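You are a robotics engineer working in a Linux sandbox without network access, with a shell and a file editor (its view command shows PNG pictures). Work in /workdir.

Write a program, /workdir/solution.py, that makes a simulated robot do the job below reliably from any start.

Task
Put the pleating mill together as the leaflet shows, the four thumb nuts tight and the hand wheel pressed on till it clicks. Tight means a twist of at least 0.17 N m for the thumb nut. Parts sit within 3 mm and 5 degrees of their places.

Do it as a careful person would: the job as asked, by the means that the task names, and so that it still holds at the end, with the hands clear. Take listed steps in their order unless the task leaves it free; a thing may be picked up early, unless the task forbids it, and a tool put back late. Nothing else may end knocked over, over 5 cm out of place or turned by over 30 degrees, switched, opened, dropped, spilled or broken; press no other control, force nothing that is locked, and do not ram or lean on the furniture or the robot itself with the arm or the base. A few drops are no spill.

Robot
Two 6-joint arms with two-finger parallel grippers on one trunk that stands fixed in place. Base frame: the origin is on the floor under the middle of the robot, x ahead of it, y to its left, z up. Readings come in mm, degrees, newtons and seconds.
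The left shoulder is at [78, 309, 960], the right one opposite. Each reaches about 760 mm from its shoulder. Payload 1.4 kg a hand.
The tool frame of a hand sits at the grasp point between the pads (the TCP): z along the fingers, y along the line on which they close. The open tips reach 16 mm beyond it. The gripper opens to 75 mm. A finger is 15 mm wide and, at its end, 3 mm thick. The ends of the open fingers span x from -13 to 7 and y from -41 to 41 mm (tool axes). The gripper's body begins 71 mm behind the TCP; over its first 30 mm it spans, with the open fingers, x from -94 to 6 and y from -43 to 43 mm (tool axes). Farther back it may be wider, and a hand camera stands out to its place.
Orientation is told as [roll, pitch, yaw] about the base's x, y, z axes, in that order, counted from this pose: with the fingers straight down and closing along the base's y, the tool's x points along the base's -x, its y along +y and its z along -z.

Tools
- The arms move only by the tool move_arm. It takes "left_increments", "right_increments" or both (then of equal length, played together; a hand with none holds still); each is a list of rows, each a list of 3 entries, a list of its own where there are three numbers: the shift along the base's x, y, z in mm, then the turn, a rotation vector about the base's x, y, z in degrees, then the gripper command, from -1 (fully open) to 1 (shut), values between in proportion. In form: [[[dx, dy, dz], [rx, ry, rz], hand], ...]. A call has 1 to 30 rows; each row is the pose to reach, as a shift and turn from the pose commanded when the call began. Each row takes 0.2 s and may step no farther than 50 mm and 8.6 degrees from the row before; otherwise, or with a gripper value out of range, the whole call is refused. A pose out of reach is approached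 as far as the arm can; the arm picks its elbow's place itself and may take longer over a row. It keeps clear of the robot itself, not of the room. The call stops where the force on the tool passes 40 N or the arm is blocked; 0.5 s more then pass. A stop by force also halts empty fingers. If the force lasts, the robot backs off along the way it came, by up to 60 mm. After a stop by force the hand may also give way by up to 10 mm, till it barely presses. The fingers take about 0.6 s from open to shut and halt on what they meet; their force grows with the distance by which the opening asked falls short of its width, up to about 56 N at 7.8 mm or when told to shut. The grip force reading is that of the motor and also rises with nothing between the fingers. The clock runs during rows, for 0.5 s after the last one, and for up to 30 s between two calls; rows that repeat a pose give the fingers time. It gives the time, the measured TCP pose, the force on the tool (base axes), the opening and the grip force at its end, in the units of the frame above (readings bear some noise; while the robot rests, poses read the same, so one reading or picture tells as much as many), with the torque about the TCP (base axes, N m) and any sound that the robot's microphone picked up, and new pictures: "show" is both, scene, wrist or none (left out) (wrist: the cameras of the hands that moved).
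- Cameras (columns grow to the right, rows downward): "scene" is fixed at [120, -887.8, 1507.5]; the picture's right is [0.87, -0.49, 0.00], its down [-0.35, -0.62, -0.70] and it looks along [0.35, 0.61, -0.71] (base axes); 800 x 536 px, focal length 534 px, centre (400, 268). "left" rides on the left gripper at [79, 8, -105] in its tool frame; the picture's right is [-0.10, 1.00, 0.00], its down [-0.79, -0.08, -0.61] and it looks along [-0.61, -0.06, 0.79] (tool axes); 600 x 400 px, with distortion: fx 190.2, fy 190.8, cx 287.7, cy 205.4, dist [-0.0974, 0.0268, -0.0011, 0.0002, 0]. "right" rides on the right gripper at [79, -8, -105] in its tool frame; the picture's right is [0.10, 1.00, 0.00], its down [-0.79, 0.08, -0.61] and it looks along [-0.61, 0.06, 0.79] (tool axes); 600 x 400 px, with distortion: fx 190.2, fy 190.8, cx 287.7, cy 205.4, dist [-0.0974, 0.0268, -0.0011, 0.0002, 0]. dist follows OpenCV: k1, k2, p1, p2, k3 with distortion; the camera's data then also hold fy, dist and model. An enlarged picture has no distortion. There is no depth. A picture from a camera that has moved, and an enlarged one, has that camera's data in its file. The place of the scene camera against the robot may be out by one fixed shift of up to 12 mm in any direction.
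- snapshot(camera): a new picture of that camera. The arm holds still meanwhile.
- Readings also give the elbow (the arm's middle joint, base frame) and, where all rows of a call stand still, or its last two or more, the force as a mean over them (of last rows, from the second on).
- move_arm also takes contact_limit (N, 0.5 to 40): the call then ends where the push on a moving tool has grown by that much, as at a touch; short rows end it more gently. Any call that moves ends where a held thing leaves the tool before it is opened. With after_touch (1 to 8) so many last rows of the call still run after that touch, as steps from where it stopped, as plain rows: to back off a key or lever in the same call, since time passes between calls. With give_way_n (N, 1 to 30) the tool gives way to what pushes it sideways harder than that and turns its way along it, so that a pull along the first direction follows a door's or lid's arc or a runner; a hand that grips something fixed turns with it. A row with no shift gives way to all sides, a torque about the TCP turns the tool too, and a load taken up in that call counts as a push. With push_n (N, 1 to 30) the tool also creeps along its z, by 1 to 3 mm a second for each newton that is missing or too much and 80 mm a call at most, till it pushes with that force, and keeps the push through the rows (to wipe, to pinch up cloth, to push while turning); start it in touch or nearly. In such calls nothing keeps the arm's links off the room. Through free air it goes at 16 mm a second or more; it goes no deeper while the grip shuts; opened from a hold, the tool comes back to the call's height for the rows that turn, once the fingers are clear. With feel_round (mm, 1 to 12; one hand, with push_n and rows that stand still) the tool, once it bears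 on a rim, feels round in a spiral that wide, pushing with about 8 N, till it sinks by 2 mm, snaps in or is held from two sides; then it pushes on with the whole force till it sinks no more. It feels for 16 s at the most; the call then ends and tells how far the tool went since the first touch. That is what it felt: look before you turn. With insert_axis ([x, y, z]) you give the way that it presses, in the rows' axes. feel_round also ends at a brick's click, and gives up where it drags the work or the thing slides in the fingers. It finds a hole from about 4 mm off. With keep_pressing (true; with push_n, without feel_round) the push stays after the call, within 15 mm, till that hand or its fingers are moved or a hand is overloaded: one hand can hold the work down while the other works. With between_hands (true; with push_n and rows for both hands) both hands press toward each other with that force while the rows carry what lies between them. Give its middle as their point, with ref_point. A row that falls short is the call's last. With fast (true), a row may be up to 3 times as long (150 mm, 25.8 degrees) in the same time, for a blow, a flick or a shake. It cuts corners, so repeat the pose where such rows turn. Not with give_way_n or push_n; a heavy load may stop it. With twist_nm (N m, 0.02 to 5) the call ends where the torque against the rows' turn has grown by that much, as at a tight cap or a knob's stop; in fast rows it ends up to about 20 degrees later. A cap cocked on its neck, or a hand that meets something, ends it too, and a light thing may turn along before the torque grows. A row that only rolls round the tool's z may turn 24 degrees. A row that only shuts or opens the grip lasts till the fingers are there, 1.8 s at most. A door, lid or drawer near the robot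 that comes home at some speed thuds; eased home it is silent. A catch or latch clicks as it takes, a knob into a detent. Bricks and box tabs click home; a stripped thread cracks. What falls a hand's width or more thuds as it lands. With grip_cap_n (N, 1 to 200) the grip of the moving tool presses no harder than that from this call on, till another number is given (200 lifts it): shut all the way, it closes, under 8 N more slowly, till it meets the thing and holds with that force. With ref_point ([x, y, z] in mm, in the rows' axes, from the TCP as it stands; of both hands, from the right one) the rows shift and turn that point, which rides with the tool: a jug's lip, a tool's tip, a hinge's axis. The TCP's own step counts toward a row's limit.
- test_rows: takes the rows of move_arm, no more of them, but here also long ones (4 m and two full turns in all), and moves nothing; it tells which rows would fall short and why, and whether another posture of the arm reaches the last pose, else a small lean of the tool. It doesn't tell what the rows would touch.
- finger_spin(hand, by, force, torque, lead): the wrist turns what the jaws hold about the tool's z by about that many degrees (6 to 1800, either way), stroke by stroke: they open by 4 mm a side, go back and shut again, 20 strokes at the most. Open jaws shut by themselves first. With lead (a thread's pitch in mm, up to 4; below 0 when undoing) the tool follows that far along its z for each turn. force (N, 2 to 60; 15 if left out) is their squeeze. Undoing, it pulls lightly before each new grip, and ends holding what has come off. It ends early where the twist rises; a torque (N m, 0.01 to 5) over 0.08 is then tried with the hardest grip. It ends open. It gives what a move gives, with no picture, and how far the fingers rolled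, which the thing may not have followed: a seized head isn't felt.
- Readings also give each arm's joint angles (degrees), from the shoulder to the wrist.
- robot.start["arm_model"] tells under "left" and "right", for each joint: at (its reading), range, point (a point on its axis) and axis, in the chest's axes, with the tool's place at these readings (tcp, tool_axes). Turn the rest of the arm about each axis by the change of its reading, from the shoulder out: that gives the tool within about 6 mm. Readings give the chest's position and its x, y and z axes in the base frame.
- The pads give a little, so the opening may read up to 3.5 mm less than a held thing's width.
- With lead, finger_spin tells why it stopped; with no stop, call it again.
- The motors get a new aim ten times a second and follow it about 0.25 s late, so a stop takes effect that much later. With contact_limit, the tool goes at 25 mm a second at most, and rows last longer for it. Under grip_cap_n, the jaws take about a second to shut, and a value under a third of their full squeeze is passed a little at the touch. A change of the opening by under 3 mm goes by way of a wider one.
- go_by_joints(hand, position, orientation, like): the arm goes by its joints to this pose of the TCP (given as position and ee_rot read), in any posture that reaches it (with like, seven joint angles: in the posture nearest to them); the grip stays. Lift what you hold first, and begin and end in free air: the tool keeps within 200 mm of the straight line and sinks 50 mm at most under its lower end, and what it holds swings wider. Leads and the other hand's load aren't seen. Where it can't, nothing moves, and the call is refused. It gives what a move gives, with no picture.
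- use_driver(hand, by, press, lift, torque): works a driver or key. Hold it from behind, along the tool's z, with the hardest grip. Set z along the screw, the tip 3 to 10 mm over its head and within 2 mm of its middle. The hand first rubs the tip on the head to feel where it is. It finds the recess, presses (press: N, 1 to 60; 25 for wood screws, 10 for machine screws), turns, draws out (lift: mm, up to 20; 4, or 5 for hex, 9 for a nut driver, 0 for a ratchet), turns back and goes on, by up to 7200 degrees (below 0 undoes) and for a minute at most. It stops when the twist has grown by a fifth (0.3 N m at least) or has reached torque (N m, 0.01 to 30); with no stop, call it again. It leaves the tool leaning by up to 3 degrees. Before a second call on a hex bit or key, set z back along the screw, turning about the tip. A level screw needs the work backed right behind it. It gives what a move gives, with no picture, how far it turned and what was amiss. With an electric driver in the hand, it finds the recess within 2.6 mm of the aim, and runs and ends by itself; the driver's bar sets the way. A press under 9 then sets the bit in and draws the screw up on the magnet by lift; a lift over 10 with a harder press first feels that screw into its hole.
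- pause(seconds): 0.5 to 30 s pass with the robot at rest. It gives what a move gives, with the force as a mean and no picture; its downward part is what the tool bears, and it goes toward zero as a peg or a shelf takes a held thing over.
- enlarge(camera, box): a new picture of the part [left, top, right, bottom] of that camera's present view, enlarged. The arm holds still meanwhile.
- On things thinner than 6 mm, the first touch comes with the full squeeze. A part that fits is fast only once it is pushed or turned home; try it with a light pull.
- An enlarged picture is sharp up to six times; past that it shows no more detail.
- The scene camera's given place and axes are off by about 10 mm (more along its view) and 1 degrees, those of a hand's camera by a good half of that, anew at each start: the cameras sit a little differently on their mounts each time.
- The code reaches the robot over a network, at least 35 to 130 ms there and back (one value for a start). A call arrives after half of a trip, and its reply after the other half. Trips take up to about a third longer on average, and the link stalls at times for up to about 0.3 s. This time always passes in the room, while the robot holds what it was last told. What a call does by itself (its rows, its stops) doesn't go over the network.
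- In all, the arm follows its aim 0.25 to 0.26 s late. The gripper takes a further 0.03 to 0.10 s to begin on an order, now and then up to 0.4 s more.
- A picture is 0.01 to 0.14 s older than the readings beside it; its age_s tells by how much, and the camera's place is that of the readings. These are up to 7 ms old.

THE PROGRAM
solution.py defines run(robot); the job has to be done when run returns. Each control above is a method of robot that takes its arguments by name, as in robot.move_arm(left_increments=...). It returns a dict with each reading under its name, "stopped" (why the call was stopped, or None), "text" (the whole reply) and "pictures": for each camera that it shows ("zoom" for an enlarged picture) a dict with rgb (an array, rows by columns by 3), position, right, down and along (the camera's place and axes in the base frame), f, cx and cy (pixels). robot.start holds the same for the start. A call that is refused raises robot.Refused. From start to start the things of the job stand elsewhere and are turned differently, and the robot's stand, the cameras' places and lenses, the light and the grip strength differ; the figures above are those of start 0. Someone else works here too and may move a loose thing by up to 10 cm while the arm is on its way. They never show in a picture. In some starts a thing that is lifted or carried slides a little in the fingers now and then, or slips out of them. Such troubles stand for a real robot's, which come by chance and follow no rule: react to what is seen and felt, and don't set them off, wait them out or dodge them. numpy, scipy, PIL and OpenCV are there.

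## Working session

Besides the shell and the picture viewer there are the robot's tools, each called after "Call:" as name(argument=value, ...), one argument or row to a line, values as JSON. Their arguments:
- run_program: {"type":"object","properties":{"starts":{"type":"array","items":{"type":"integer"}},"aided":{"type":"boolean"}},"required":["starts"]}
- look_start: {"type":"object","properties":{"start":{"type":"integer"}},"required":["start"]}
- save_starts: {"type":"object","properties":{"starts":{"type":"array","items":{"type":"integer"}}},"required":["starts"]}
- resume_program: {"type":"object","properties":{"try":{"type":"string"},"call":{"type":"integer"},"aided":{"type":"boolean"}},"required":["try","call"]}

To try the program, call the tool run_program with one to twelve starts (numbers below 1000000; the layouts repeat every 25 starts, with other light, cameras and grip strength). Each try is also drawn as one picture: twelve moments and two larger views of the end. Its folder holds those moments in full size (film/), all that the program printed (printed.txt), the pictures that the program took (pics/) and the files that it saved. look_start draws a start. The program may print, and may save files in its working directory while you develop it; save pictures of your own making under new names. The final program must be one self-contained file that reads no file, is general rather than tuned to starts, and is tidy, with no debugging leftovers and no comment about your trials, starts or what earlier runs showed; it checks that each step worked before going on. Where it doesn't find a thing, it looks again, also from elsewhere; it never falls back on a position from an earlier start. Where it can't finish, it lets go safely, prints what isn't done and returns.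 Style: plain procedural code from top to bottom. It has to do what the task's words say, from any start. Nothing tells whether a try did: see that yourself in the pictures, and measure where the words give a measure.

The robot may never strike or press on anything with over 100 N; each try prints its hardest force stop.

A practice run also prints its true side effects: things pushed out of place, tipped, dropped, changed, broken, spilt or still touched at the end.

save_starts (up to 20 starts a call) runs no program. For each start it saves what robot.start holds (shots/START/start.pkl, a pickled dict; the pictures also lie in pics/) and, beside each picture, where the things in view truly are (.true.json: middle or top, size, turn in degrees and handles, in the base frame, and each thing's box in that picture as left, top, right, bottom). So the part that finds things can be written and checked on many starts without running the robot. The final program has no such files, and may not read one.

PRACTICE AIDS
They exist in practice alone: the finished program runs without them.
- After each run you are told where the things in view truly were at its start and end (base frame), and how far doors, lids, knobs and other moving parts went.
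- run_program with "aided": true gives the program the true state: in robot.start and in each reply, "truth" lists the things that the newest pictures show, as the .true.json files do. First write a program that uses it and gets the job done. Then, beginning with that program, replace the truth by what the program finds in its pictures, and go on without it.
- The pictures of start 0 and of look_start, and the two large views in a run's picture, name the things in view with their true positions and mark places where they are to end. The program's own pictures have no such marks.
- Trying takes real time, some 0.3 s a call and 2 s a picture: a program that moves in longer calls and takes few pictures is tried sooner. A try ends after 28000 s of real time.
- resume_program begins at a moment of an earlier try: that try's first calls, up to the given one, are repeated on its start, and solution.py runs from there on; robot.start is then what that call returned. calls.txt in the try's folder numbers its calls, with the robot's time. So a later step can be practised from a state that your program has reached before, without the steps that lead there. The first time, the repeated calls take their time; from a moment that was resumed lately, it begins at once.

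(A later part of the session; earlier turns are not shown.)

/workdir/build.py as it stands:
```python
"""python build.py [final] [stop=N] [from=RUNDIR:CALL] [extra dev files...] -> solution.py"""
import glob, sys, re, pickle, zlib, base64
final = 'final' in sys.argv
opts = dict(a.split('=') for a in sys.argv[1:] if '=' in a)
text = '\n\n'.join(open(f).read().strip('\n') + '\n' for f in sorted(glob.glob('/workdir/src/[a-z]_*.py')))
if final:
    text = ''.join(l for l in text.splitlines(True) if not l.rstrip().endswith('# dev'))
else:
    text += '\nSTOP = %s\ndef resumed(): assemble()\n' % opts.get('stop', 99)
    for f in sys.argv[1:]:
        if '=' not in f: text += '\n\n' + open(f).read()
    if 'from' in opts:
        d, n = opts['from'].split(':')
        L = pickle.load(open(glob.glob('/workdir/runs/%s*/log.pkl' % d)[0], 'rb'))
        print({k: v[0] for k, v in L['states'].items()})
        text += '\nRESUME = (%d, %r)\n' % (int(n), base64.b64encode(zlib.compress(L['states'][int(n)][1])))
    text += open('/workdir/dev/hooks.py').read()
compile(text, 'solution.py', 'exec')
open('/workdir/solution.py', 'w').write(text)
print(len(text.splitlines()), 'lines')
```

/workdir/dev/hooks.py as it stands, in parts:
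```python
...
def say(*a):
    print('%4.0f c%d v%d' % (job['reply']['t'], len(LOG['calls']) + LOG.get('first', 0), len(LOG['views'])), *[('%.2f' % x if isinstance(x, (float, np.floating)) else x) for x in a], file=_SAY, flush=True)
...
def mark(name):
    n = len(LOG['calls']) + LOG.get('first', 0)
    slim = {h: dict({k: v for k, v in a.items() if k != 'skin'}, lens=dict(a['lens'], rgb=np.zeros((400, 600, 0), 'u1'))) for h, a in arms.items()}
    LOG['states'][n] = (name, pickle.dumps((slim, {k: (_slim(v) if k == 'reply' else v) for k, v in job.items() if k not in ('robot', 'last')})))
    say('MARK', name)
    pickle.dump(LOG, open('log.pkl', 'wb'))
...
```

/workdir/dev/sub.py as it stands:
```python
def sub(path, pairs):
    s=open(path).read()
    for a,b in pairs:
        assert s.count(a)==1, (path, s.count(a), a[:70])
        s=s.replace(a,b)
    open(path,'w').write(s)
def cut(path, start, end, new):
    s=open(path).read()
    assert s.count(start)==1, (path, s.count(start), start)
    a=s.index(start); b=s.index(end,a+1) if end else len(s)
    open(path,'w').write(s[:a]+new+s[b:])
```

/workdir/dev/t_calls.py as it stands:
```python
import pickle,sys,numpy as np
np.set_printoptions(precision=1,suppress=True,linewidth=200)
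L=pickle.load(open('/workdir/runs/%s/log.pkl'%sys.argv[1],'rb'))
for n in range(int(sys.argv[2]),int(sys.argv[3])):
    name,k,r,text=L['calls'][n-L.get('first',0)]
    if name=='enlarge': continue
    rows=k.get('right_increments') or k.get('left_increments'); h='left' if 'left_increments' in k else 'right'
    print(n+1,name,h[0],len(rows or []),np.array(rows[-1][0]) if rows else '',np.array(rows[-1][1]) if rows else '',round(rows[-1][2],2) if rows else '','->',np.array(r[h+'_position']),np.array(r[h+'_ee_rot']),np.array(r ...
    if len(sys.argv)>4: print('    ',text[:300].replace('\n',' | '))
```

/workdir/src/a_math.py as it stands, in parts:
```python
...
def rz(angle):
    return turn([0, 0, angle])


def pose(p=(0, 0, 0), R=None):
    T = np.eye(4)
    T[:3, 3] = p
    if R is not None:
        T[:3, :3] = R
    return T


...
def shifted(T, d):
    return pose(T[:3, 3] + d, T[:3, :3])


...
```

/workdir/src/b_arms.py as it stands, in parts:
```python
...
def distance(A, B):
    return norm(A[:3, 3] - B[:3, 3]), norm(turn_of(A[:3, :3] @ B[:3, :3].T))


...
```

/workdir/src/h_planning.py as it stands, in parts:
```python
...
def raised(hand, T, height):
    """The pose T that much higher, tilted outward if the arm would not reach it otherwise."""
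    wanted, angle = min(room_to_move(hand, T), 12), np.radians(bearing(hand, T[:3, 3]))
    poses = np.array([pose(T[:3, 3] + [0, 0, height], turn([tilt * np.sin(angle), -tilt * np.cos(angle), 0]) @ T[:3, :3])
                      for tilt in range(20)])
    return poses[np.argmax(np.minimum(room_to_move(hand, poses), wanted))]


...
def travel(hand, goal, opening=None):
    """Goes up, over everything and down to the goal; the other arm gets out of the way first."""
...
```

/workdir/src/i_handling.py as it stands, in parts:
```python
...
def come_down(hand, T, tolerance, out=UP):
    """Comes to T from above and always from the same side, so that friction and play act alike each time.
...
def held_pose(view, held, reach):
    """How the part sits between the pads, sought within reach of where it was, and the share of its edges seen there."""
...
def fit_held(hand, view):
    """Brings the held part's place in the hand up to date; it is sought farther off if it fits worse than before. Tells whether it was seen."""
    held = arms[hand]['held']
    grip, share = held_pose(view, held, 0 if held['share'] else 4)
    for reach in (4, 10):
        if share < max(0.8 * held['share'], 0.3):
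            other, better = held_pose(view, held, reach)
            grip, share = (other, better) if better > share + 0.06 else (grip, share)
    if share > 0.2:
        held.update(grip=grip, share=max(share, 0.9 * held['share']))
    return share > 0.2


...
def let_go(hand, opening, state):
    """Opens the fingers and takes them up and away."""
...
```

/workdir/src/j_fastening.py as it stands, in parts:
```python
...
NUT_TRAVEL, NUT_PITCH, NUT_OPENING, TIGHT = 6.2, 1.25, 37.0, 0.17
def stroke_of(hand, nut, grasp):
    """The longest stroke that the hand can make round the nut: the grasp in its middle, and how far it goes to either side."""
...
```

```bash
cd /workdir && python dev/t_calls.py 031_start55 443 460 2>&1 | cut -c1-170; awk '$1>=795 && $1<=812' runs/031_start55/say.txt | cut -c1-150; ls runs/031_start55 runs/031_start55/pics 2>&1 | head -12
```

```text
444 move_arm r 6 [ -1.4  -1.4 -11.5] [-0.1  0.9 -0.3] 0.81 -> [479.1 -83.9 861.9] [  1.1 -33.9  -4.1] [-0.5  0.3  1.6] 17.0 None
447 move_arm r 7 [  0.1   0.  -13.4] [ 0. -0. -0.] 0.81 -> [480.  -83.9 850.5] [  1.3 -34.2  -4.3] [ 0.   0.9 -0.1] 17.0 None
448 move_arm r 4 [  0.1   0.1 -18.2] [ 0. -0. -0.] 0.81 -> [479.6 -83.9 831.6] [  1.2 -34.1  -4.2] [-0.6  0.5  0.7] 17.0 None
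449 move_arm r 4 [  0.1   0.1 -18.2] [ 0. -0. -0.] 0.81 -> [480.5 -83.  814.6] [  1.4 -34.2  -4.3] [0.1 1.  0.6] 17.0 None
452 move_arm r 9 [ 1.7  1.2 53.6] [ 0.5 -0.7 -0.1] 0.81 -> [479.6 -84.3 859.3] [  1.4 -33.9  -4.4] [ 0.7 -0.5 -2.8] 17.0 None
453 move_arm r 13 [-5.7 -0.4  2.4] [ -0.2 -21.3  -0.3] 0.81 -> [473.9 -83.4 866.5] [  4.2 -55.5  -6.4] [-4.3 -2.7 -0.2] 17.0 None
456 move_arm r 8 [ 0.5 -0.8 -2. ] [ 0.1  0.7 -0.2] 0.81 -> [475.2 -84.2 865.6] [  4.6 -54.7  -6.9] [ 0.2  0.4 -0.3] 17.0 None
457 move_arm r 8 [-0.7  0.  -0.8] [-0.2 -0.1 -0. ] 0.81 -> [474.3 -84.1 863.2] [  3.9 -54.8  -6.3] [ 0.1  0.4 -0.1] 17.0 None
458 move_arm r 5 [  0.1   0.  -10.6] [ 0. -0.  0.] 0.81 -> [476.  -83.3 859.2] [  4.9 -55.5  -7.2] [-1.9  0.4  3.3] 17.0 None
459 move_arm r 18 [2.  1.2 2.3] [ 0.6 -0.7 -0.2] 0.81 -> [478.6 -83.4 860.3] [  5.7 -56.5  -8. ] [-1.9 -0.5 -2.7] 17.0 None
460 move_arm r 2 [-0. -0. -0.] [-0.  0.  0.] 0.81 -> [478.5 -83.3 860. ] [  5.7 -56.5  -8. ] [-1.3 -1.3 -0.8] 17.0 None
 795 c443 v174 held 0 [-0.11 -0.05  0.07  0.   -0.    0.02] 0.74
 795 c443 v174 mill [ 0.61 -1.16  1.14 -0.09  0.   -0.1 ] 0.56 [ 0.05 -0.08 -0.13] 0.68 170
 797 c444 v174   down [-0.11  0.53  0.33] 0.54
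 797 c446 v176 held 0 [-0.06  0.02  0.09  0.01 -0.02  0.  ] 0.74
 797 c446 v176 mill [-0.12 -0.1  -1.07 -0.05  0.06  0.04] 0.55 [ 0.04 -0.04 -0.19] 0.70 163
 797 c446 v176 line up [-0.19  0.43  1.48  0.07 -0.06 -0.26] 0.58
 800 c447 v176 lower 35.00 [ 0.79  0.43 37.16  0.21 -0.36 -0.34] [0.0, 0.9, -0.1]
 802 c448 v176 lower 16.75 [ 0.28  0.42 18.15  0.13 -0.25 -0.3 ] [-0.6, 0.5, 0.7]
 803 c449 v176 lower -1.50 [ 1.16  1.36  1.12  0.28 -0.35 -0.29] [0.1, 1.0, 0.6]
 803 c451 v178 held 0 [-0.05  0.08  0.08  0.03 -0.05 -0.01] 0.53
 803 c451 v178 held 4 [-0.42  0.12  0.54  0.03 -0.13 -0.17] 0.55
 803 c451 v178 held 10 [  2.27   0.15  -4.75   0.26 -21.55  -0.01] 0.77
 803 c451 v178 mill [-0.46  0.88  0.23 -0.01  0.35 -0.02] 0.54 [ 0.23 -0.23  0.11] 0.52 179
 803 c451 v178 IN pressure bar [ -4.71   0.55 -11.85   0.43  20.85  -0.06] True 0.00
 810 c453 v178   down [-0.44  1.07  1.7 ] 1.16
 810 c455 v180 held 0 [ 0.02  0.05  0.14  0.04  0.03 -0.03] 0.72
 810 c455 v180 mill [-1.08  0.62 -0.42  0.22  0.34 -0.16] 0.54 [-0.07  0.    0.04] 0.58 145
 810 c455 v180 line up [-0.09  0.87  2.26 -0.11 -0.71  0.21] 0.96
ls: cannot access 'runs/031_start55/pics': No such file or directory
runs/031_start55:
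calls.txt
film.png
log.pkl
printed.txt
say.txt
solution.py
```

```bash
cd /workdir && cat > dev/t_wide.py <<'E'
import glob,re,sys
for f in sorted(glob.glob('/workdir/runs/0[2-9]*/say.txt')):
    if f.split('/')[-2][:3] < sys.argv[1]: continue
    kind=''; hist=[]; ref=0
    for l in open(f):
        w=l.split()
        if len(w)<5: continue
        if w[3]=='PLAN': kind=' '.join(w[4:6]); ref=0; hist=[]
        if w[3]=='held':
            if hist and hist[-1][0]!=w[1]: ref=max(h[2] for h in hist); hist=[]
            hist.append((w[1],int(w[4]),float(w[-1]),l[l.index('['):l.index(']')+1]))
            if w[4]=='10':
                best=max(h[2] for h in hist[:-1])
                if float(w[-1])>best+0.06 or len(sys.argv)>2: print(f.split('/')[-2],w[1],kind,'ref',ref,[h[2] for h in hist],re.sub(r'\s+',' ',hist[-1][3]))
E
python dev/t_wide.py 025 | cut -c1-150; echo; python dev/t_wide.py 025 all | wc -l;  cat runs/03[01]*/say.txt | grep -c ' held '
```

```text
0
606Traceback (most recent call last):
  File "/workdir/dev/t_wide.py", line 11, in <module>
    hist.append((w[1],int(w[4]),float(w[-1]),l[l.index('['):l.index(']')+1]))
                      ~~~^^^^^^
ValueError: invalid literal for int() with base 10: '['
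Traceback (most recent call last):
  File "/workdir/dev/t_wide.py", line 11, in <module>
    hist.append((w[1],int(w[4]),float(w[-1]),l[l.index('['):l.index(']')+1]))
                      ~~~^^^^^^
ValueError: invalid literal for int() with base 10: '['
```

```bash
cd /workdir && sed -i "s/if w\[3\]=='held':/if w[3]=='held' and w[4].isdigit():/" dev/t_wide.py && python dev/t_wide.py 025 | cut -c1-150; echo; python dev/t_wide.py 025 all | wc -l; cat runs/0{29,30,31,33,34}*/say.txt | grep ' held [0-9]' | awk '{print $5}' | sort | uniq -c
```

```text
031_start54 c965 thumb nut ref 0.41 [0.32, 0.33, 0.43] [-5.76 0.46 5.23 0.67 33.46 0.07]
031_start55 c451 pressure bar ref 0.74 [0.53, 0.55, 0.77] [ 2.27 0.15 -4.75 0.26 -21.55 -0.01]

17
    484 0
     13 10
    196 4
```

```bash
cd /workdir && cat > /tmp/e.py <<'E'
exec(open('dev/sub.py').read())
sub('src/i_handling.py', [('''    """Brings the held part's place in the hand up to date; it is sought farther off if it fits worse than before. Tells whether it was seen."""
''', '''    """Brings the held part's place in the hand up to date, and tells whether it was seen.

    It is sought farther off if it fits worse than before; the more it would have swivelled, the better it has to fit there."""
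'''), ('''    for reach in (4, 10):
        if share < max(0.8 * held['share'], 0.3):
            other, better = held_pose(view, held, reach)
            grip, share = (other, better) if better > share + 0.06 else (grip, share)
''', '''    for reach, usual in ((4, 0.8), (10, 0.7)):
        if share < max(usual * held['share'], 0.3):
            other, better = held_pose(view, held, reach)
            if better > share + max(0.06, 0.012 * distance(other, held['grip'])[1]):
                grip, share = other, better
''')])
E
python /tmp/e.py; cat > dev/x_check.py <<'E'
_screw_down, _NUTS = screw_down, []
def screw_down(hand, thing, seat, grasp, mill):
    r = _screw_down(hand, thing, seat, grasp, mill)
    if r: _NUTS.append((hand, thing, seat, grasp, mill))
    return r
_do_step = do_step
def do_step(kind, seat):
    if kind == 'hand wheel':
        for hand, thing, place, grasp, mill in _NUTS[:2]:
            mark('CHECK nut'); thing['state'] = 'held'
            nut = pose((mill @ place)[:3, 3]); g, half = stroke_of(hand, nut, grasp)
            T = nut @ pose(R=rz(half)) @ g
            travel(hand, raised(hand, T, 30), NUT_OPENING); come_down(hand, shifted(T, [0, 0, 6]), 3)
            say('CHECKED', _screw_down(hand, thing, place, grasp, mill))
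            let_go(hand, NUT_OPENING, 'loose'); thing['state'] = 'placed'
    return _do_step(kind, seat)
E
python build.py dev/x_check.py && rm -rf /workdir/src_035 && cp -r src /workdir/src_035
```

```text
2399 lines
```

Call:
run_program(
  starts=[225,236,51,53,56,57,58,60],
)

```text
start 225: the program ran to its end; ended at 300 s after 163 calls; force stops 0; side effects: mil cheek1 on the floor; picture: runs/035_start225/film.png
truly, at the start (base frame, mm): steel roller middle [501.0, -353.0, 743.0], turned -16.0 degrees; brass roller middle [557.0, -366.0, 745.0], turned -21.0 degrees; slotted cheek middle [637.0, -11.0, 749.0], turned -7.0 degrees; pressure bar middle [405.0, 146.0, 726.0], turned -106.0 degrees; side guide middle [538.0, 26.0, 728.0], turned 81.0 degrees; slotted cheek middle [667.0, -287.0, 749.0], turned -125.0 degrees; pressure bar middle [534.0, 195.0, 726.0], turned 101.0 degrees; side guide middle [496.0, -46.0, 728.0], turned 127.0 degrees; feed block middle [630.0, 142.0, 738.0], turned 72.0 degrees; catch tray middle [523.0, -493.0, 731.0], turned 77.0 degrees; top plate middle [452.0, -626.0, 732.0], turned -73.0 degrees; die spring middle [386.0, 17.0, 730.0], turned -152.0 degrees; die spring middle [403.0, 99.0, 730.0], turned -146.0 degrees; die spring middle [427.0, -217.0, 730.0], turned 162.0 degrees; die spring middle [453.0, 198.0, 730.0], turned 54.0 degrees; hand wheel middle [445.0, -323.0, 747.0], turned 91.0 degrees
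truly, at the end (base frame, mm): steel roller middle [501.0, -353.0, 743.0], turned -16.0 degrees; brass roller middle [557.0, -366.0, 745.0], turned -21.0 degrees; slotted cheek middle [555.0, -137.0, 761.0], turned -90.0 degrees; pressure bar middle [405.0, 146.0, 726.0], turned -106.0 degrees; side guide middle [538.0, 26.0, 728.0], turned 81.0 degrees; slotted cheek middle [431.0, -85.0, 9.0], turned -152.0 degrees; pressure bar middle [534.0, 195.0, 726.0], turned 101.0 degrees; side guide middle [496.0, -46.0, 728.0], turned 127.0 degrees; feed block middle [630.0, 142.0, 738.0], turned 72.0 degrees; catch tray middle [523.0, -493.0, 731.0], turned 77.0 degrees; top plate middle [452.0, -626.0, 732.0], turned -73.0 degrees; die spring middle [386.0, 17.0, 730.0], turned -152.0 degrees; die spring middle [403.0, 99.0, 730.0], turned -146.0 degrees; die spring middle [427.0, -217.0, 730.0], turned 162.0 degrees; die spring middle [453.0, 198.0, 730.0], turned 54.0 degrees; hand wheel middle [445.0, -323.0, 747.0], turned 91.0 degrees
Not done: cheek, steel roller, brass roller, feed block, side guide, side guide, tray, pressure bar, pressure bar, spring, spring, spring, spring, top plate, thumb nut, thumb nut, thumb nut, thumb nut, hand wheel
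wall 478 cpu 94 views 69

start 236: the program ran to its end; ended at 2173 s after 1320 calls; force stops 0; side effects: none; picture: runs/035_start236/film.png
truly, at the start (base frame, mm): steel roller middle [542.0, -357.0, 743.0], turned 7.0 degrees; brass roller middle [599.0, -347.0, 745.0], turned 2.0 degrees; slotted cheek middle [560.0, 31.0, 749.0], turned -16.0 degrees; pressure bar middle [631.0, 53.0, 726.0], turned -10.0 degrees; side guide middle [618.0, 213.0, 728.0], turned -138.0 degrees; slotted cheek middle [710.0, 178.0, 749.0], turned 22.0 degrees; pressure bar middle [439.0, 147.0, 726.0], turned 62.0 degrees; side guide middle [422.0, 50.0, 728.0], turned 109.0 degrees; feed block middle [486.0, 269.0, 738.0], turned 30.0 degrees; catch tray middle [523.0, -244.0, 731.0], turned 96.0 degrees; top plate middle [541.0, -576.0, 732.0], turned -10.0 degrees; die spring middle [392.0, 88.0, 730.0], turned -100.0 degrees; die spring middle [514.0, 132.0, 730.0], turned -119.0 degrees; die spring middle [584.0, 134.0, 730.0], turned -165.0 degrees; die spring middle [437.0, -145.0, 730.0], turned -46.0 degrees; hand wheel middle [479.0, -351.0, 747.0], turned 113.0 degrees
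truly, at the end (base frame, mm): steel roller middle [555.0, -137.0, 756.0], turned 20.0 degrees; brass roller middle [556.0, -130.0, 782.0], turned 0.0 degrees; slotted cheek middle [556.0, -87.0, 761.0], turned -90.0 degrees; pressure bar middle [554.0, -174.0, 795.0], turned 90.0 degrees; side guide middle [511.0, -154.0, 776.0], turned -90.0 degrees; slotted cheek middle [556.0, -173.0, 761.0], turned 90.0 degrees; pressure bar middle [554.0, -87.0, 795.0], turned 90.0 degrees; side guide middle [511.0, -107.0, 776.0], turned 90.0 degrees; feed block middle [511.0, -130.0, 750.0], turned -90.0 degrees; catch tray middle [602.0, -130.0, 743.0], turned -91.0 degrees; top plate middle [556.0, -131.0, 834.0], turned 90.0 degrees; die spring middle [581.0, -173.0, 811.0], turned 132.0 degrees; die spring middle [530.0, -87.0, 811.0], turned 180.0 degrees; die spring middle [529.0, -173.0, 811.0], turned -48.0 degrees; die spring middle [581.0, -87.0, 811.0], turned 42.0 degrees; hand wheel middle [556.0, -196.0, 756.0], turned 0.0 degrees
The mill is put together: the nuts are tight and the wheel has clicked on.
wall 2918 cpu 193 views 412

start 51: the program ran to its end; ended at 2091 s after 1348 calls; force stops 0; side effects: none; picture: runs/035_start51/film.png
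truly, at the start (base frame, mm): steel roller middle [614.0, -340.0, 743.0], turned 14.0 degrees; brass roller middle [669.0, -325.0, 745.0], turned 9.0 degrees; slotted cheek middle [578.0, 142.0, 749.0], turned -101.0 degrees; pressure bar middle [653.0, -207.0, 726.0], turned -144.0 degrees; side guide middle [477.0, -11.0, 728.0], turned -95.0 degrees; slotted cheek middle [370.0, -134.0, 749.0], turned 102.0 degrees; pressure bar middle [552.0, -43.0, 726.0], turned 108.0 degrees; side guide middle [435.0, 48.0, 728.0], turned 134.0 degrees; feed block middle [657.0, 24.0, 738.0], turned -115.0 degrees; catch tray middle [535.0, -470.0, 731.0], turned -92.0 degrees; top plate middle [447.0, -583.0, 732.0], turned -103.0 degrees; die spring middle [532.0, 62.0, 730.0], turned -128.0 degrees; die spring middle [497.0, 224.0, 730.0], turned -172.0 degrees; die spring middle [341.0, -240.0, 730.0], turned -82.0 degrees; die spring middle [332.0, -77.0, 730.0], turned 60.0 degrees; hand wheel middle [550.0, -342.0, 747.0], turned 120.0 degrees
truly, at the end (base frame, mm): steel roller middle [505.0, -187.0, 756.0], turned 180.0 degrees; brass roller middle [505.0, -180.0, 782.0], turned 180.0 degrees; slotted cheek middle [505.0, -223.0, 761.0], turned -90.0 degrees; pressure bar middle [506.0, -223.0, 795.0], turned -91.0 degrees; side guide middle [461.0, -203.0, 776.0], turned -90.0 degrees; slotted cheek middle [505.0, -137.0, 761.0], turned 90.0 degrees; pressure bar middle [504.0, -138.0, 795.0], turned 90.0 degrees; side guide middle [461.0, -158.0, 776.0], turned 90.0 degrees; feed block middle [461.0, -181.0, 750.0], turned 90.0 degrees; catch tray middle [552.0, -181.0, 743.0], turned 90.0 degrees; top plate middle [504.0, -181.0, 834.0], turned -90.0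 degrees; die spring middle [479.0, -137.0, 811.0], turned 131.0 degrees; die spring middle [479.0, -224.0, 811.0], turned -44.0 degrees; die spring middle [531.0, -137.0, 811.0], turned 68.0 degrees; die spring middle [531.0, -223.0, 811.0], turned 155.0 degrees; hand wheel middle [505.0, -246.0, 756.0], turned 180.0 degrees
The mill is put together: the nuts are tight and the wheel has clicked on.
wall 3109 cpu 247 views 479

start 53: the program ran to its end; ended at 2043 s after 1245 calls; force stops 0; side effects: none; picture: runs/035_start53/film.png
truly, at the start (base frame, mm): steel roller middle [534.0, -268.0, 743.0], turned -9.0 degrees; brass roller middle [591.0, -275.0, 745.0], turned -14.0 degrees; slotted cheek middle [458.0, 289.0, 749.0], turned -67.0 degrees; pressure bar middle [476.0, 121.0, 726.0], turned 63.0 degrees; side guide middle [390.0, 231.0, 728.0], turned -87.0 degrees; slotted cheek middle [650.0, -109.0, 749.0], turned 121.0 degrees; pressure bar middle [576.0, 121.0, 726.0], turned -140.0 degrees; side guide middle [383.0, 156.0, 728.0], turned 178.0 degrees; feed block middle [636.0, 236.0, 738.0], turned -138.0 degrees; catch tray middle [681.0, -443.0, 731.0], turned 26.0 degrees; top plate middle [356.0, -126.0, 732.0], turned -9.0 degrees; die spring middle [458.0, 236.0, 730.0], turned 178.0 degrees; die spring middle [550.0, 37.0, 730.0], turned 26.0 degrees; die spring middle [453.0, 28.0, 730.0], turned -8.0 degrees; die spring middle [410.0, 49.0, 730.0], turned 127.0 degrees; hand wheel middle [475.0, -246.0, 747.0], turned 98.0 degrees
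truly, at the end (base frame, mm): steel roller middle [505.0, -87.0, 756.0], turned 179.0 degrees; brass roller middle [505.0, -79.0, 782.0], turned 179.0 degrees; slotted cheek middle [506.0, -37.0, 761.0], turned -90.0 degrees; pressure bar middle [505.0, -124.0, 795.0], turned -90.0 degrees; side guide middle [461.0, -57.0, 776.0], turned -91.0 degrees; slotted cheek middle [504.0, -123.0, 761.0], turned 89.0 degrees; pressure bar middle [505.0, -37.0, 795.0], turned -90.0 degrees; side guide middle [461.0, -104.0, 776.0], turned 90.0 degrees; feed block middle [461.0, -80.0, 750.0], turned -90.0 degrees; catch tray middle [553.0, -80.0, 743.0], turned -91.0 degrees; top plate middle [506.0, -80.0, 834.0], turned -90.0 degrees; die spring middle [479.0, -37.0, 811.0], turned -127.0 degrees; die spring middle [479.0, -124.0, 811.0], turned 164.0 degrees; die spring middle [531.0, -124.0, 811.0], turned -18.0 degrees; die spring middle [531.0, -37.0, 811.0], turned -162.0 degrees; hand wheel middle [504.0, -145.0, 756.0], turned 179.0 degrees
The mill is put together: the nuts are tight and the wheel has clicked on.
wall 2816 cpu 238 views 402

start 56: the program ran to its end; ended at 2222 s after 1404 calls; force stops 0; side effects: none; picture: runs/035_start56/film.png
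truly, at the start (base frame, mm): steel roller middle [608.0, -275.0, 743.0], turned 25.0 degrees; brass roller middle [659.0, -249.0, 745.0], turned 20.0 degrees; slotted cheek middle [684.0, -45.0, 749.0], turned -135.0 degrees; pressure bar middle [526.0, 136.0, 726.0], turned 88.0 degrees; side guide middle [351.0, 258.0, 728.0], turned -85.0 degrees; slotted cheek middle [458.0, 56.0, 749.0], turned 167.0 degrees; pressure bar middle [356.0, 96.0, 726.0], turned 164.0 degrees; side guide middle [505.0, 81.0, 728.0], turned -167.0 degrees; feed block middle [655.0, 210.0, 738.0], turned -48.0 degrees; catch tray middle [585.0, -503.0, 731.0], turned -94.0 degrees; top plate middle [445.0, -546.0, 732.0], turned 53.0 degrees; die spring middle [510.0, 199.0, 730.0], turned 112.0 degrees; die spring middle [368.0, -134.0, 730.0], turned 125.0 degrees; die spring middle [577.0, 261.0, 730.0], turned 164.0 degrees; die spring middle [454.0, 210.0, 730.0], turned 29.0 degrees; hand wheel middle [547.0, -290.0, 747.0], turned 132.0 degrees
truly, at the end (base frame, mm): steel roller middle [505.0, -87.0, 756.0], turned -180.0 degrees; brass roller middle [505.0, -80.0, 782.0], turned 0.0 degrees; slotted cheek middle [505.0, -123.0, 761.0], turned -90.0 degrees; pressure bar middle [505.0, -124.0, 795.0], turned 90.0 degrees; side guide middle [461.0, -57.0, 776.0], turned -90.0 degrees; slotted cheek middle [505.0, -37.0, 761.0], turned 90.0 degrees; pressure bar middle [504.0, -38.0, 795.0], turned 90.0 degrees; side guide middle [461.0, -103.0, 776.0], turned -90.0 degrees; feed block middle [462.0, -80.0, 750.0], turned -90.0 degrees; catch tray middle [552.0, -80.0, 743.0], turned 89.0 degrees; top plate middle [506.0, -81.0, 834.0], turned -90.0 degrees; die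 spring middle [479.0, -37.0, 811.0], turned -176.0 degrees; die spring middle [531.0, -37.0, 811.0], turned 122.0 degrees; die spring middle [479.0, -124.0, 811.0], turned -7.0 degrees; die spring middle [531.0, -123.0, 811.0], turned -95.0 degrees; hand wheel middle [505.0, -146.0, 756.0], turned 0.0 degrees
The mill is put together: the nuts are tight and the wheel has clicked on.
wall 3060 cpu 232 views 463

start 57: the program ran to its end; ended at 798 s after 444 calls; force stops 0; side effects: none; picture: runs/035_start57/film.png
truly, at the start (base frame, mm): steel roller middle [552.0, -288.0, 743.0], turned -12.0 degrees; brass roller middle [608.0, -298.0, 745.0], turned -17.0 degrees; slotted cheek middle [605.0, -54.0, 749.0], turned -9.0 degrees; pressure bar middle [692.0, 8.0, 726.0], turned -156.0 degrees; side guide middle [362.0, 163.0, 728.0], turned -15.0 degrees; slotted cheek middle [457.0, 212.0, 749.0], turned -153.0 degrees; pressure bar middle [672.0, -146.0, 726.0], turned -125.0 degrees; side guide middle [656.0, 173.0, 728.0], turned -105.0 degrees; feed block middle [627.0, 280.0, 738.0], turned 32.0 degrees; catch tray middle [381.0, -361.0, 731.0], turned 89.0 degrees; top plate middle [600.0, -473.0, 732.0], turned 96.0 degrees; die spring middle [400.0, 234.0, 730.0], turned 161.0 degrees; die spring middle [344.0, -187.0, 730.0], turned -9.0 degrees; die spring middle [513.0, 107.0, 730.0], turned -133.0 degrees; die spring middle [571.0, 156.0, 730.0], turned 100.0 degrees; hand wheel middle [494.0, -262.0, 747.0], turned 94.0 degrees
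truly, at the end (base frame, mm): steel roller middle [506.0, -86.0, 756.0], turned 0.0 degrees; brass roller middle [505.0, -79.0, 782.0], turned 180.0 degrees; slotted cheek middle [505.0, -124.0, 761.0], turned 90.0 degrees; pressure bar middle [692.0, 8.0, 726.0], turned -156.0 degrees; side guide middle [461.0, -57.0, 776.0], turned -89.0 degrees; slotted cheek middle [505.0, -37.0, 761.0], turned -90.0 degrees; pressure bar middle [672.0, -146.0, 726.0], turned -125.0 degrees; side guide middle [461.0, -103.0, 776.0], turned -89.0 degrees; feed block middle [461.0, -80.0, 750.0], turned 90.0 degrees; catch tray middle [400.0, -263.0, 745.0], turned 31.0 degrees; top plate middle [604.0, -474.0, 732.0], turned 93.0 degrees; die spring middle [400.0, 234.0, 730.0], turned 161.0 degrees; die spring middle [344.0, -187.0, 730.0], turned -9.0 degrees; die spring middle [513.0, 107.0, 730.0], turned -133.0 degrees; die spring middle [571.0, 156.0, 730.0], turned 100.0 degrees; hand wheel middle [494.0, -262.0, 747.0], turned 161.0 degrees
Not done: tray, pressure bar, pressure bar, spring, spring, spring, spring, top plate, thumb nut, thumb nut, thumb nut, thumb nut, hand wheel
wall 1123 cpu 184 views 160

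start 58: the program ran to its end; ended at 1928 s after 1228 calls; force stops 0; side effects: none; picture: runs/035_start58/film.png
truly, at the start (base frame, mm): steel roller middle [591.0, -322.0, 743.0], turned -5.0 degrees; brass roller middle [649.0, -325.0, 745.0], turned -10.0 degrees; slotted cheek middle [403.0, 87.0, 749.0], turned 39.0 degrees; pressure bar middle [403.0, 226.0, 726.0], turned 118.0 degrees; side guide middle [518.0, 261.0, 728.0], turned 170.0 degrees; slotted cheek middle [675.0, -70.0, 749.0], turned 27.0 degrees; pressure bar middle [336.0, 169.0, 726.0], turned -177.0 degrees; side guide middle [355.0, 296.0, 728.0], turned 14.0 degrees; feed block middle [598.0, 155.0, 738.0], turned -78.0 degrees; catch tray middle [590.0, -469.0, 731.0], turned 10.0 degrees; top plate middle [373.0, -405.0, 732.0], turned -116.0 degrees; die spring middle [444.0, -208.0, 730.0], turned 57.0 degrees; die spring middle [335.0, -133.0, 730.0], turned 125.0 degrees; die spring middle [584.0, 87.0, 730.0], turned -136.0 degrees; die spring middle [648.0, 3.0, 730.0], turned 160.0 degrees; hand wheel middle [531.0, -304.0, 747.0], turned 101.0 degrees
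truly, at the end (base frame, mm): steel roller middle [505.0, -86.0, 756.0], turned 178.0 degrees; brass roller middle [506.0, -79.0, 782.0], turned 180.0 degrees; slotted cheek middle [506.0, -37.0, 761.0], turned 90.0 degrees; pressure bar middle [505.0, -123.0, 795.0], turned 91.0 degrees; side guide middle [461.0, -57.0, 776.0], turned 91.0 degrees; slotted cheek middle [506.0, -123.0, 761.0], turned 90.0 degrees; pressure bar middle [505.0, -37.0, 795.0], turned 90.0 degrees; side guide middle [461.0, -103.0, 776.0], turned 91.0 degrees; feed block middle [461.0, -80.0, 750.0], turned -90.0 degrees; catch tray middle [552.0, -81.0, 743.0], turned 91.0 degrees; top plate middle [506.0, -81.0, 834.0], turned -90.0 degrees; die spring middle [531.0, -123.0, 811.0], turned 66.0 degrees; die spring middle [531.0, -38.0, 811.0], turned 158.0 degrees; die spring middle [479.0, -37.0, 811.0], turned -165.0 degrees; die spring middle [479.0, -124.0, 811.0], turned 128.0 degrees; hand wheel middle [505.0, -145.0, 756.0], turned 0.0 degrees
The mill is put together: the nuts are tight and the wheel has clicked on.
wall 2630 cpu 182 views 386

start 60: the program ran to its end; ended at 1941 s after 1242 calls; force stops 1, the hardest at 40 N; side effects: mil nut3 on the floor; picture: runs/035_start60/film.png
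truly, at the start (base frame, mm): steel roller middle [449.0, -244.0, 743.0], turned 7.0 degrees; brass roller middle [506.0, -234.0, 745.0], turned 2.0 degrees; slotted cheek middle [403.0, 16.0, 749.0], turned -71.0 degrees; pressure bar middle [663.0, 86.0, 726.0], turned 177.0 degrees; side guide middle [453.0, 110.0, 728.0], turned -164.0 degrees; slotted cheek middle [380.0, 146.0, 749.0], turned 167.0 degrees; pressure bar middle [465.0, 284.0, 726.0], turned -59.0 degrees; side guide middle [432.0, 215.0, 728.0], turned 145.0 degrees; feed block middle [664.0, 174.0, 738.0], turned -104.0 degrees; catch tray middle [673.0, -155.0, 731.0], turned 5.0 degrees; top plate middle [542.0, -418.0, 732.0], turned 110.0 degrees; die spring middle [542.0, 106.0, 730.0], turned -64.0 degrees; die spring middle [566.0, 183.0, 730.0], turned -19.0 degrees; die spring middle [378.0, -127.0, 730.0], turned 169.0 degrees; die spring middle [353.0, 72.0, 730.0], turned 123.0 degrees; hand wheel middle [386.0, -239.0, 747.0], turned 114.0 degrees
truly, at the end (base frame, mm): steel roller middle [505.0, -87.0, 756.0], turned -37.0 degrees; brass roller middle [505.0, -79.0, 782.0], turned -1.0 degrees; slotted cheek middle [506.0, -37.0, 761.0], turned -90.0 degrees; pressure bar middle [504.0, -123.0, 795.0], turned -90.0 degrees; side guide middle [461.0, -103.0, 776.0], turned -90.0 degrees; slotted cheek middle [505.0, -123.0, 761.0], turned 90.0 degrees; pressure bar middle [505.0, -37.0, 795.0], turned -90.0 degrees; side guide middle [461.0, -57.0, 776.0], turned 90.0 degrees; feed block middle [461.0, -80.0, 750.0], turned -90.0 degrees; catch tray middle [552.0, -79.0, 743.0], turned 90.0 degrees; top plate middle [505.0, -81.0, 834.0], turned 90.0 degrees; die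 spring middle [479.0, -123.0, 811.0], turned 115.0 degrees; die spring middle [479.0, -37.0, 811.0], turned 19.0 degrees; die spring middle [531.0, -38.0, 811.0], turned 179.0 degrees; die spring middle [531.0, -123.0, 811.0], turned 131.0 degrees; hand wheel middle [386.0, -239.0, 747.0], turned 178.0 degrees
Not done: thumb nut, hand wheel
wall 2611 cpu 191 views 414
```

```bash
cd /workdir; grep -v ' mill \|candidate\|confirm' runs/035_start225/say.txt | tail -42 | cut -c1-210
```

```text
 160 c103 v49 STOPPED stopped in row 10 (right hand): the held thing left the tool; the commanded pose is now the measured one
 160 c103 v49 ASIDE
 163 c105 v49 opened [ 0.69  0.29 -0.58]
 165 c106 v49 forget cheek [436.35 -81.85 812.12]
 169 c113 v54 PLAN cheek left False 14.92 27.60 [-21.2   -5.11  62.51] [(array([636.44,   8.54, 780.56]), 44, 15), (array([436.06, -54.17, 782.51]), 44, 31)] [47.6 39.6]
 213 c117 v55 recheck cheek [ 2.06  1.68 -3.78 -0.12 -0.11 -0.23] 0.35 [0.42 1.   0.84]
 215 c118 v55   down [-0.03 -0.25 -1.3 ] 0.25
 215 c119 v56 recheck cheek [ 1.89 -0.95  0.12  0.01 -0.15  0.24] 0.37 [0.43 1.   0.85]
 218 c120 v56   down [ 0.24  0.17 -0.42] 0.29
 219 c121 v56 at grasp [-2.02 -0.52 -1.36  0.21  0.05  0.01] [-3.8, 2.6, 0.5]
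 220 c122 v56 shut 27.00 56.10
 222 c123 v56 lifted [-1.3   2.14 21.76]
 222 c124 v57 held 4 [-0.69  0.91  1.5   0.61  1.06 -0.29] 0.46
 230 c127 v58 held 0 [-0.11 -0.11  0.03 -0.05 -0.07  0.16] 0.57
 232 c128 v58   down [-0.83 -0.39 -1.03] 1.33
 233 c129 v58 put [-0.42 -0.67  0.41  0.59 -0.07 -0.1 ]
 235 c130 v58 opened [ 0.21  0.08 -0.79]
 237 c131 v58 PLAN cheek right True 4.61 18.00 [15.71  0.   48.12] [(array([400.18, -39.99, 768.12]), 24, 85), (array([ 540.67, -138.73,  779.12]), 24, 67)] [38. 26.]
 246 c134 v59 recheck cheek [-0.64 -7.45 -1.36  0.06  0.02  0.16] 0.58 [0.66 1.   0.88]
 246 c134 v59 recheck spring [-0.71  2.32  2.04  0.01 -0.01  0.  ] 0.75 [0.75 1.   1.  ]
 249 c135 v59   down [-2.24 -2.67 -0.22] 3.49
 249 c136 v60 recheck cheek [-1.1   1.32  0.26  0.06 -0.09 -0.47] 0.62 [0.67 1.   0.93]
 251 c137 v60   down [0.46 0.56 0.33] 0.72
 253 c138 v60 at grasp [ 0.27  0.21 -1.01 -0.03  0.01 -0.1 ] [-3.0, -3.0, 2.1]
 254 c139 v60 shut 17.60 55.60
 256 c140 v60 lifted [-1.   -2.34 25.47]
 256 c141 v61 held 4 [ 0.53 -0.38 -0.3  -0.61 -0.06 -0.17] 0.66
 261 c145 v63 held 0 [ 0.14 -0.04 -0.14 -0.04  0.05  0.04] 0.74
 264 c146 v63   down [-1.23 -0.66 -0.56] 1.60
 264 c148 v65 held 0 [ 0.1  -0.   -0.14 -0.01 -0.02 -0.04] 0.75
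 264 c148 v65 line up [-1.12 -0.69 -0.53 -0.    0.36  0.09] 1.35
 266 c149 v65   down [ 0.14  0.72 -1.95] 0.68
 268 c150 v65   down [-0.46  0.33 -0.89] 0.56
 270 c151 v65 lower 93.00 [ 0.67 -0.17 96.33  0.16 -0.05 -0.03] [1.2, 0.6, 0.0]
 272 c152 v65 lower 61.50 [ 0.97 -0.39 65.25  0.15 -0.04 -0.03] [0.1, 0.4, 0.0]
 274 c153 v65 lower 30.00 [ 0.45 -0.03 34.04  0.24 -0.04  0.01] [0.2, -0.7, -0.4]
 275 c154 v65 lower -1.50 [0.09 0.48 1.66 0.24 0.07 0.11] [0.8, 0.2, 0.1]
 275 c156 v67 held 0 [-0.08  0.06  0.13  0.02  0.18 -0.03] 0.71
 275 c156 v67 IN cheek [ 0.55 -0.29  1.99  0.25 -0.19  0.05] True 0.00
 277 c157 v67 opened [ 0.9  -0.53  1.46]
 280 c161 v69 SITS cheek [-0.09  0.2   0.46  0.22 -0.18 -0.04] 0.66 187
 280 c161 v69 MARK cheek
```

```bash
cd /workdir && sed -n '/MARK tray/,$p' runs/035_start57/say.txt | grep -v ' mill \|  down' | cut -c1-200 | head -50
```

```text
 435 c286 v119 MARK tray
 435 c286 v119 PLAN tray right True 8.41 2.60 [23.7   6.53 24.54] [(array([ 354.7 , -368.57,  743.53]), 20, 65), (array([577.71, -73.55, 764.38]), 23, 24)] [22.6 10.6]
 452 c289 v120 recheck tray [ 0.33  1.31 -0.2  -0.1   0.04  0.38] 0.14 [0.43 1.   0.32]
 452 c289 v120 forget tray [ 378.47 -362.47  718.95]
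 468 c298 v123 candidate tray [ 378.64 -362.19  741.29] 0.59
 468 c299 v124 confirm tray [ 378.59 -362.14  741.07] (0, 0, -1) -16.38 0.64 [0.64 1.   1.  ]
 468 c299 v124 PLAN tray right False 25.11 55.00 [5.89 0.   1.79] [(array([ 372.7 , -362.06,  739.28]), 48, 24), (array([ 400.52, -272.55,  750.89]), 42, 56)] [75. 67.]
 487 c302 v125 recheck tray [ 2.18 -2.37  0.7  -0.   -0.03 -0.14] 0.53 [0.54 1.   0.99]
 490 c304 v126 recheck tray [-2.3  -1.   -0.23 -0.04 -0.01 -7.19] 0.38 [0.39 1.   0.97]
 490 c304 v126 PLAN tray right False 25.60 55.00 [17.11  0.    0.99] [(array([ 361.52, -360.72,  739.62]), 44, 27), (array([ 393.4 , -255.63,  762.11]), 46, 60)] [75. 67.]
 500 c307 v127 recheck tray [ 1.79  2.37  0.02 -0.04 -0.02  7.75] 0.50 [0.51 1.   0.99]
 503 c309 v128 recheck tray [-1.11 -1.28 -0.64 -0.03  0.01 -1.42] 0.54 [0.55 1.   0.98]
 505 c310 v128 at grasp [-1.13 -1.62  0.94  0.16  0.    0.16] [-0.5, 0.1, 2.9]
 506 c311 v128 shut 54.00 55.40
 508 c312 v128 lifted [-1.29  0.32 29.62]
 508 c313 v129 held 4 [-1.29 -0.41 -0.27 -0.37  0.16 -0.23] 0.44
 517 c316 v130 held 0 [-1.09 -0.03 -0.88 -0.01  1.16 -0.01] 0.34
 517 c316 v130 held 4 [-2.81  0.08  0.35  0.04 -1.81  0.06] 0.54
 521 c318 v130 put [ 3.55 -1.09 -3.25  0.54  1.2   0.07]
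 522 c319 v130 opened [-0.48  0.61  0.7 ]
 524 c320 v130 PLAN tray right False 29.28 55.00 [11.44  0.   32.4 ] [(array([ 410.43, -282.69,  756.44]), 36, 34), (array([ 480.51, -390.09,  752.4 ]), 54, 78)] [75. 67.]
 540 c324 v131 recheck tray [ 0.52  0.65  1.    0.41 -0.21  0.  ] 0.48 [0.5  1.   0.96]
 542 c326 v132 recheck tray [0.28 0.42 0.02 0.32 0.01 0.  ] 0.28 [0.38 1.   0.74]
 548 c329 v132 at grasp [ 0.43  0.07 -1.42 -0.2  -0.29 -0.  ] [-0.4, 0.3, 0.5]
 549 c330 v132 shut 53.60 54.10
 551 c331 v132 lifted [-0.28  1.17 26.8 ]
 551 c332 v133 held 4 [-3.75  0.03  3.36  0.07  0.02 -0.09] 0.47
 558 c334 v134 held 0 [-0.09 -0.01  0.26 -0.   -0.11 -0.06] 0.55
 562 c336 v134 put [-1.31  1.66 -1.36 -0.05 -0.14 -0.19]
 563 c337 v134 opened [1.51 0.78 1.58]
 565 c338 v134 PLAN tray right True 8.41 2.60 [23.7   6.53 24.54] [(array([ 505.  , -416.24,  744.54]), 20, 100), (array([577.71, -73.55, 764.38]), 23, 24)] [22.6 10.6]
 574 c340 v135 recheck tray [-5.96 -1.73 -2.53  0.07  0.03 -0.3 ] 0.41 [0.41 1.   1.  ]
 576 c342 v136 recheck tray [-0.17  0.28  0.3   0.09  0.03 -0.1 ] 0.36 [0.36 0.96 1.  ]
 580 c344 v136 at grasp [ -8.27  -3.63 -12.81   0.33  -0.79   0.04] [-2.1, 1.5, 6.4]
 581 c345 v136 shut 0.10 43.00
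 583 c346 v136 opened [ 2.67 -0.91  0.58]
 585 c347 v136 PLAN tray right True 8.89 2.60 [23.7  -4.41 24.88] [(array([ 502.11, -431.69,  743.1 ]), 17, 93), (array([579.81, -84.49, 766.92]), 21, 31)] [22.6  7.6]
 591 c349 v137 recheck tray [-1.92  2.87 -0.72 -0.08 -0.05 -0.73] 0.37 [0.37 1.   1.  ]
 594 c351 v138 recheck tray [-0.17  0.22  0.24 -0.08 -0.01  0.04] 0.33 [0.33 0.94 1.  ]
 597 c353 v138 at grasp [ -5.53  -0.58 -13.7    0.14  -0.15  -0.04] [-3.9, 0.9, 7.4]
 598 c354 v138 shut 0.00 41.90
 600 c355 v138 opened [ 4.65 -2.71  0.36]
 602 c356 v138 PLAN tray right True 10.08 2.60 [23.7   5.49 29.12] [(array([ 512.65, -425.52,  747.36]), 26, 112), (array([578.79, -74.59, 771.03]), 28, 41)] [22.6 10.6]
 608 c358 v139 recheck tray [ 2.19  2.64  0.38 -0.    0.05  0.11] 0.37 [0.37 1.   1.  ]
 611 c360 v140 recheck tray [ 0.22 -0.1  -0.04 -0.    0.07 -0.1 ] 0.32 [0.32 0.96 1.  ]
 617 c363 v140 at grasp [-4.88 -1.87 -8.69  0.09 -0.5  -0.03] [-1.2, 0.1, 3.4]
 618 c364 v140 shut 0.30 42.50
 619 c365 v140 opened [ 2.78 -0.8   0.37]
 622 c366 v140 PLAN tray right True 12.53 2.60 [23.7   6.53 24.54] [(array([ 518.21, -428.71,  743.6 ]), 23, 98), (array([577.71, -73.55, 764.38]), 23, 24)] [22.6 10.6]
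 628 c368 v141 recheck tray [-1.51  3.94  0.2   0.01  0.01 -0.46] 0.36 [0.36 1.   1.  ]
```

```bash
cd /workdir && tac runs/035_start60/say.txt | sed '/MARK thumb/q' | tac | grep -v ' mill \|  down' | cut -c1-200 | head -70
```

```text
1478 c947 v314 MARK thumb nut
1478 c947 v314 PLAN thumb nut left False 8.27 23.20 [ 3.51  0.   19.62] [(array([541.88,  31.68, 739.59]), 24, 34), (array([385.18,  -5.52, 739.62]), 24, 34)] [43.2 35.2]
1490 c951 v315 recheck thumb nut [ 0.36  4.17 -0.19  0.01  0.   -0.  ] 0.45 [0.46 1.   0.98]
1493 c953 v316 recheck thumb nut [ 2.42  1.25 -1.96  0.    0.03 -0.  ] 0.33 [0.34 1.   1.  ]
1498 c956 v316 at grasp [-0.32  0.78 -0.34 -0.02 -0.02 -0.12] [-3.8, 0.9, 1.5]
1500 c957 v316 shut 21.10 56.50
1502 c958 v316 lifted [-1.49  1.71 25.45]
1502 c959 v317 held 4 [ 0.18  0.3   1.3   0.14 -3.17 -0.06] 0.39
1509 c962 v318 held 0 [-0.04  0.04 -0.    0.02  0.06 -0.01] 0.38
1513 c964 v318 put [-0.03 -1.31 -0.89  0.09 -0.22 -0.31]
1514 c965 v318 opened [ 0.62 -0.8   2.09]
1516 c966 v318 PLAN thumb nut right True 3.92 23.20 [ 0.  0. 21.] [(array([381.95,  -6.81, 741.  ]), 0, 52), (array([ 481.61, -123.09,  846.4 ]), 0, 42)] [43.2 31.2]
1527 c969 v319 recheck thumb nut [ 1.48  2.46  0.78 -0.01 -0.   -0.  ] 0.68 [0.68 1.   1.  ]
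1530 c971 v320 recheck thumb nut [-0.82 -1.07  1.58 -0.01 -0.    0.  ] 0.35 [0.35 1.   1.  ]
1533 c973 v320 at grasp [-0.25 -0.89  0.4   0.14 -0.01  0.08] [-0.5, -0.6, 0.6]
1534 c974 v320 shut 21.40 53.60
1536 c975 v320 lifted [-0.28  0.31 27.29]
1536 c976 v321 held 4 [ 2.17 -0.29 -2.43 -0.28 -3.67 -0.  ] 0.41
1542 c980 v323 held 0 [-0.05  0.01  0.1   0.01  0.15 -0.  ] 0.30
1542 c980 v323 held 4 [-0.19  0.15  0.32  0.21  0.23 -0.01] 0.31
1542 c980 v323 held 10 [-0.21  0.15  0.36  0.22  0.21 -0.01] 0.31
1545 c983 v325 held 0 [-0.01 -0.01  0.03 -0.    0.04  0.  ] 0.27
1545 c983 v325 held 4 [-0.9  -0.1  -0.15 -0.1   3.16  0.01] 0.32
1545 c983 v325 held 10 [-0.92 -0.11 -0.16 -0.11  3.33  0.01] 0.32
1545 c983 v325 line up [-1.07  0.3   1.84 -0.2  -0.02 -0.08] 1.10
1551 c986 v325 lower -4.50 [-0.23  1.91 -0.15  0.54  0.34  0.18] [1.5, 1.5, 3.6]
1551 c988 v327 held 0 [ 0.04  0.03 -0.24  0.01 -0.29 -0.  ] 0.25
1551 c988 v327 held 4 [ 0.44 -0.19  1.07 -0.14 -5.51  0.01] 0.29
1551 c988 v327 held 10 [ 0.2  -0.22  1.64 -0.17 -6.53  0.01] 0.31
1551 c988 v327 ON [-0.77  2.15 -0.13  0.35  0.18  0.21]
1554 c991 v329 held 0 [ 0.11 -0.16  0.09 -0.07 -0.2   0.  ] 0.27
1554 c991 v329 held 4 [ 0.4  -0.26  1.35 -0.22 -5.28  0.01] 0.34
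1554 c991 v329 line up [ 0.7  -0.68 -0.43 -4.5  -2.8  -0.13] 1.00
1561 c994 v329 lower -4.50 [-0.13  0.77  1.04  0.39 -0.21  0.05] [2.6, 1.6, 3.6]
1561 c996 v331 held 0 [ 0.41 -0.01  0.18 -0.   -0.09  0.  ] 0.32
1561 c996 v331 ON [-0.06  0.53  1.98  0.28 -0.29  0.04]
1564 c999 v333 held 0 [ 0.01  0.01 -0.01  0.    0.01 -0.  ] 0.35
1564 c999 v333 line up [-0.48 -0.02 -1.1  -0.14  0.55  0.15] 0.51
1566 c1000 v333 lower -4.50 [0.41 0.36 1.64 0.02 0.31 0.19] [3.1, 1.7, 4.2]
1566 c1002 v335 held 0 [ 0.31 -0.    0.1  -0.01 -0.19  0.  ] 0.33
1566 c1002 v335 ON [ 0.08  0.38  2.18 -0.14  0.28  0.1 ]
1569 c1005 v337 held 0 [ 0.03  0.01 -0.03 -0.   -0.05  0.  ] 0.33
1569 c1005 v337 line up [ 0.29  1.42  1.02 -0.02 -0.77  0.08] 1.43
1573 c1007 v337 lower -4.50 [0.07 0.66 1.45 0.05 0.09 0.19] [4.6, 2.7, 4.1]
1573 c1009 v339 held 0 [ 0.02 -0.01 -0.01 -0.01 -0.    0.  ] 0.32
1573 c1009 v339 ON [-0.13 -0.6   1.79  0.02  0.1   0.18]
1576 c1012 v341 held 0 [-0.03  0.01  0.02 -0.    0.01  0.  ] 0.33
1576 c1012 v341 line up [ 0.25  0.92 -0.35  0.33 -0.22  0.16] 0.98
1587 c1017 v341 lower -4.50 [-0.23  0.36  0.92 -0.16  0.38  0.02] [2.7, 1.3, 4.5]
1587 c1019 v343 held 0 [ 0.04 -0.02  0.02 -0.02  0.02  0.  ] 0.34
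1587 c1019 v343 ON [ 0.18  0.45  2.21 -0.1   0.35  0.08]
1590 c1022 v345 held 0 [ 0.03 -0.   -0.02 -0.01 -0.03  0.  ] 0.32
1590 c1022 v345 line up [-0.52  1.21 -1.64  0.57  0.12  0.09] 1.37
1598 c1026 v345 lower -4.50 [ 0.99  0.14  1.75  0.01 -0.34  0.1 ] [1.3, 0.5, 4.2]
1598 c1028 v347 held 0 [ 0.2   0.02  0.26  0.01  0.17 -0.  ] 0.30
1598 c1028 v347 ON [ 0.37  0.3   2.08  0.18 -0.1   0.09]
1601 c1031 v349 held 0 [ 0.14  0.01  0.07  0.    0.02 -0.  ] 0.28
1601 c1031 v349 held 4 [ 0.21  0.   -0.38 -0.02  1.02  0.  ] 0.30
1601 c1031 v349 held 10 [ 0.25 -0.01 -0.43 -0.03  1.01  0.01] 0.31
1601 c1031 v349 line up [-1.22  0.03 -1.46  0.29  0.54 -0.15] 1.25
1610 c1035 v349 lower -4.50 [ 0.54  0.07  1.6   0.04  0.15 -0.28] [2.8, 2.0, 6.3]
1610 c1037 v351 held 0 [ 0.17 -0.04 -0.02 -0.01 -0.03  0.  ] 0.30
1610 c1037 v351 ON [ 0.4  -0.15  2.4   0.07  0.07 -0.22]
1613 c1040 v353 held 0 [ 0.03 -0.01 -0.05 -0.01  0.05  0.  ] 0.29
1613 c1040 v353 held 4 [ 0.37 -0.05 -0.69 -0.07  0.62  0.01] 0.32
1613 c1040 v353 held 10 [ 0.39 -0.05 -0.74 -0.07  0.72  0.01] 0.33
1613 c1040 v353 line up [-0.25  0.28 -0.73 -0.08  0.25  0.04] 0.40
1615 c1041 v353 lower -4.50 [-0.03  0.81  1.66 -0.04 -0.4   0.14] [3.3, 1.5, 3.7]
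1615 c1043 v355 held 0 [ 0.12  0.06 -0.38  0.04 -0.57 -0.01] 0.23
1615 c1043 v355 held 4 [ 1.6  -0.04 -0.96 -0.05 -4.06  0.01] 0.35
```

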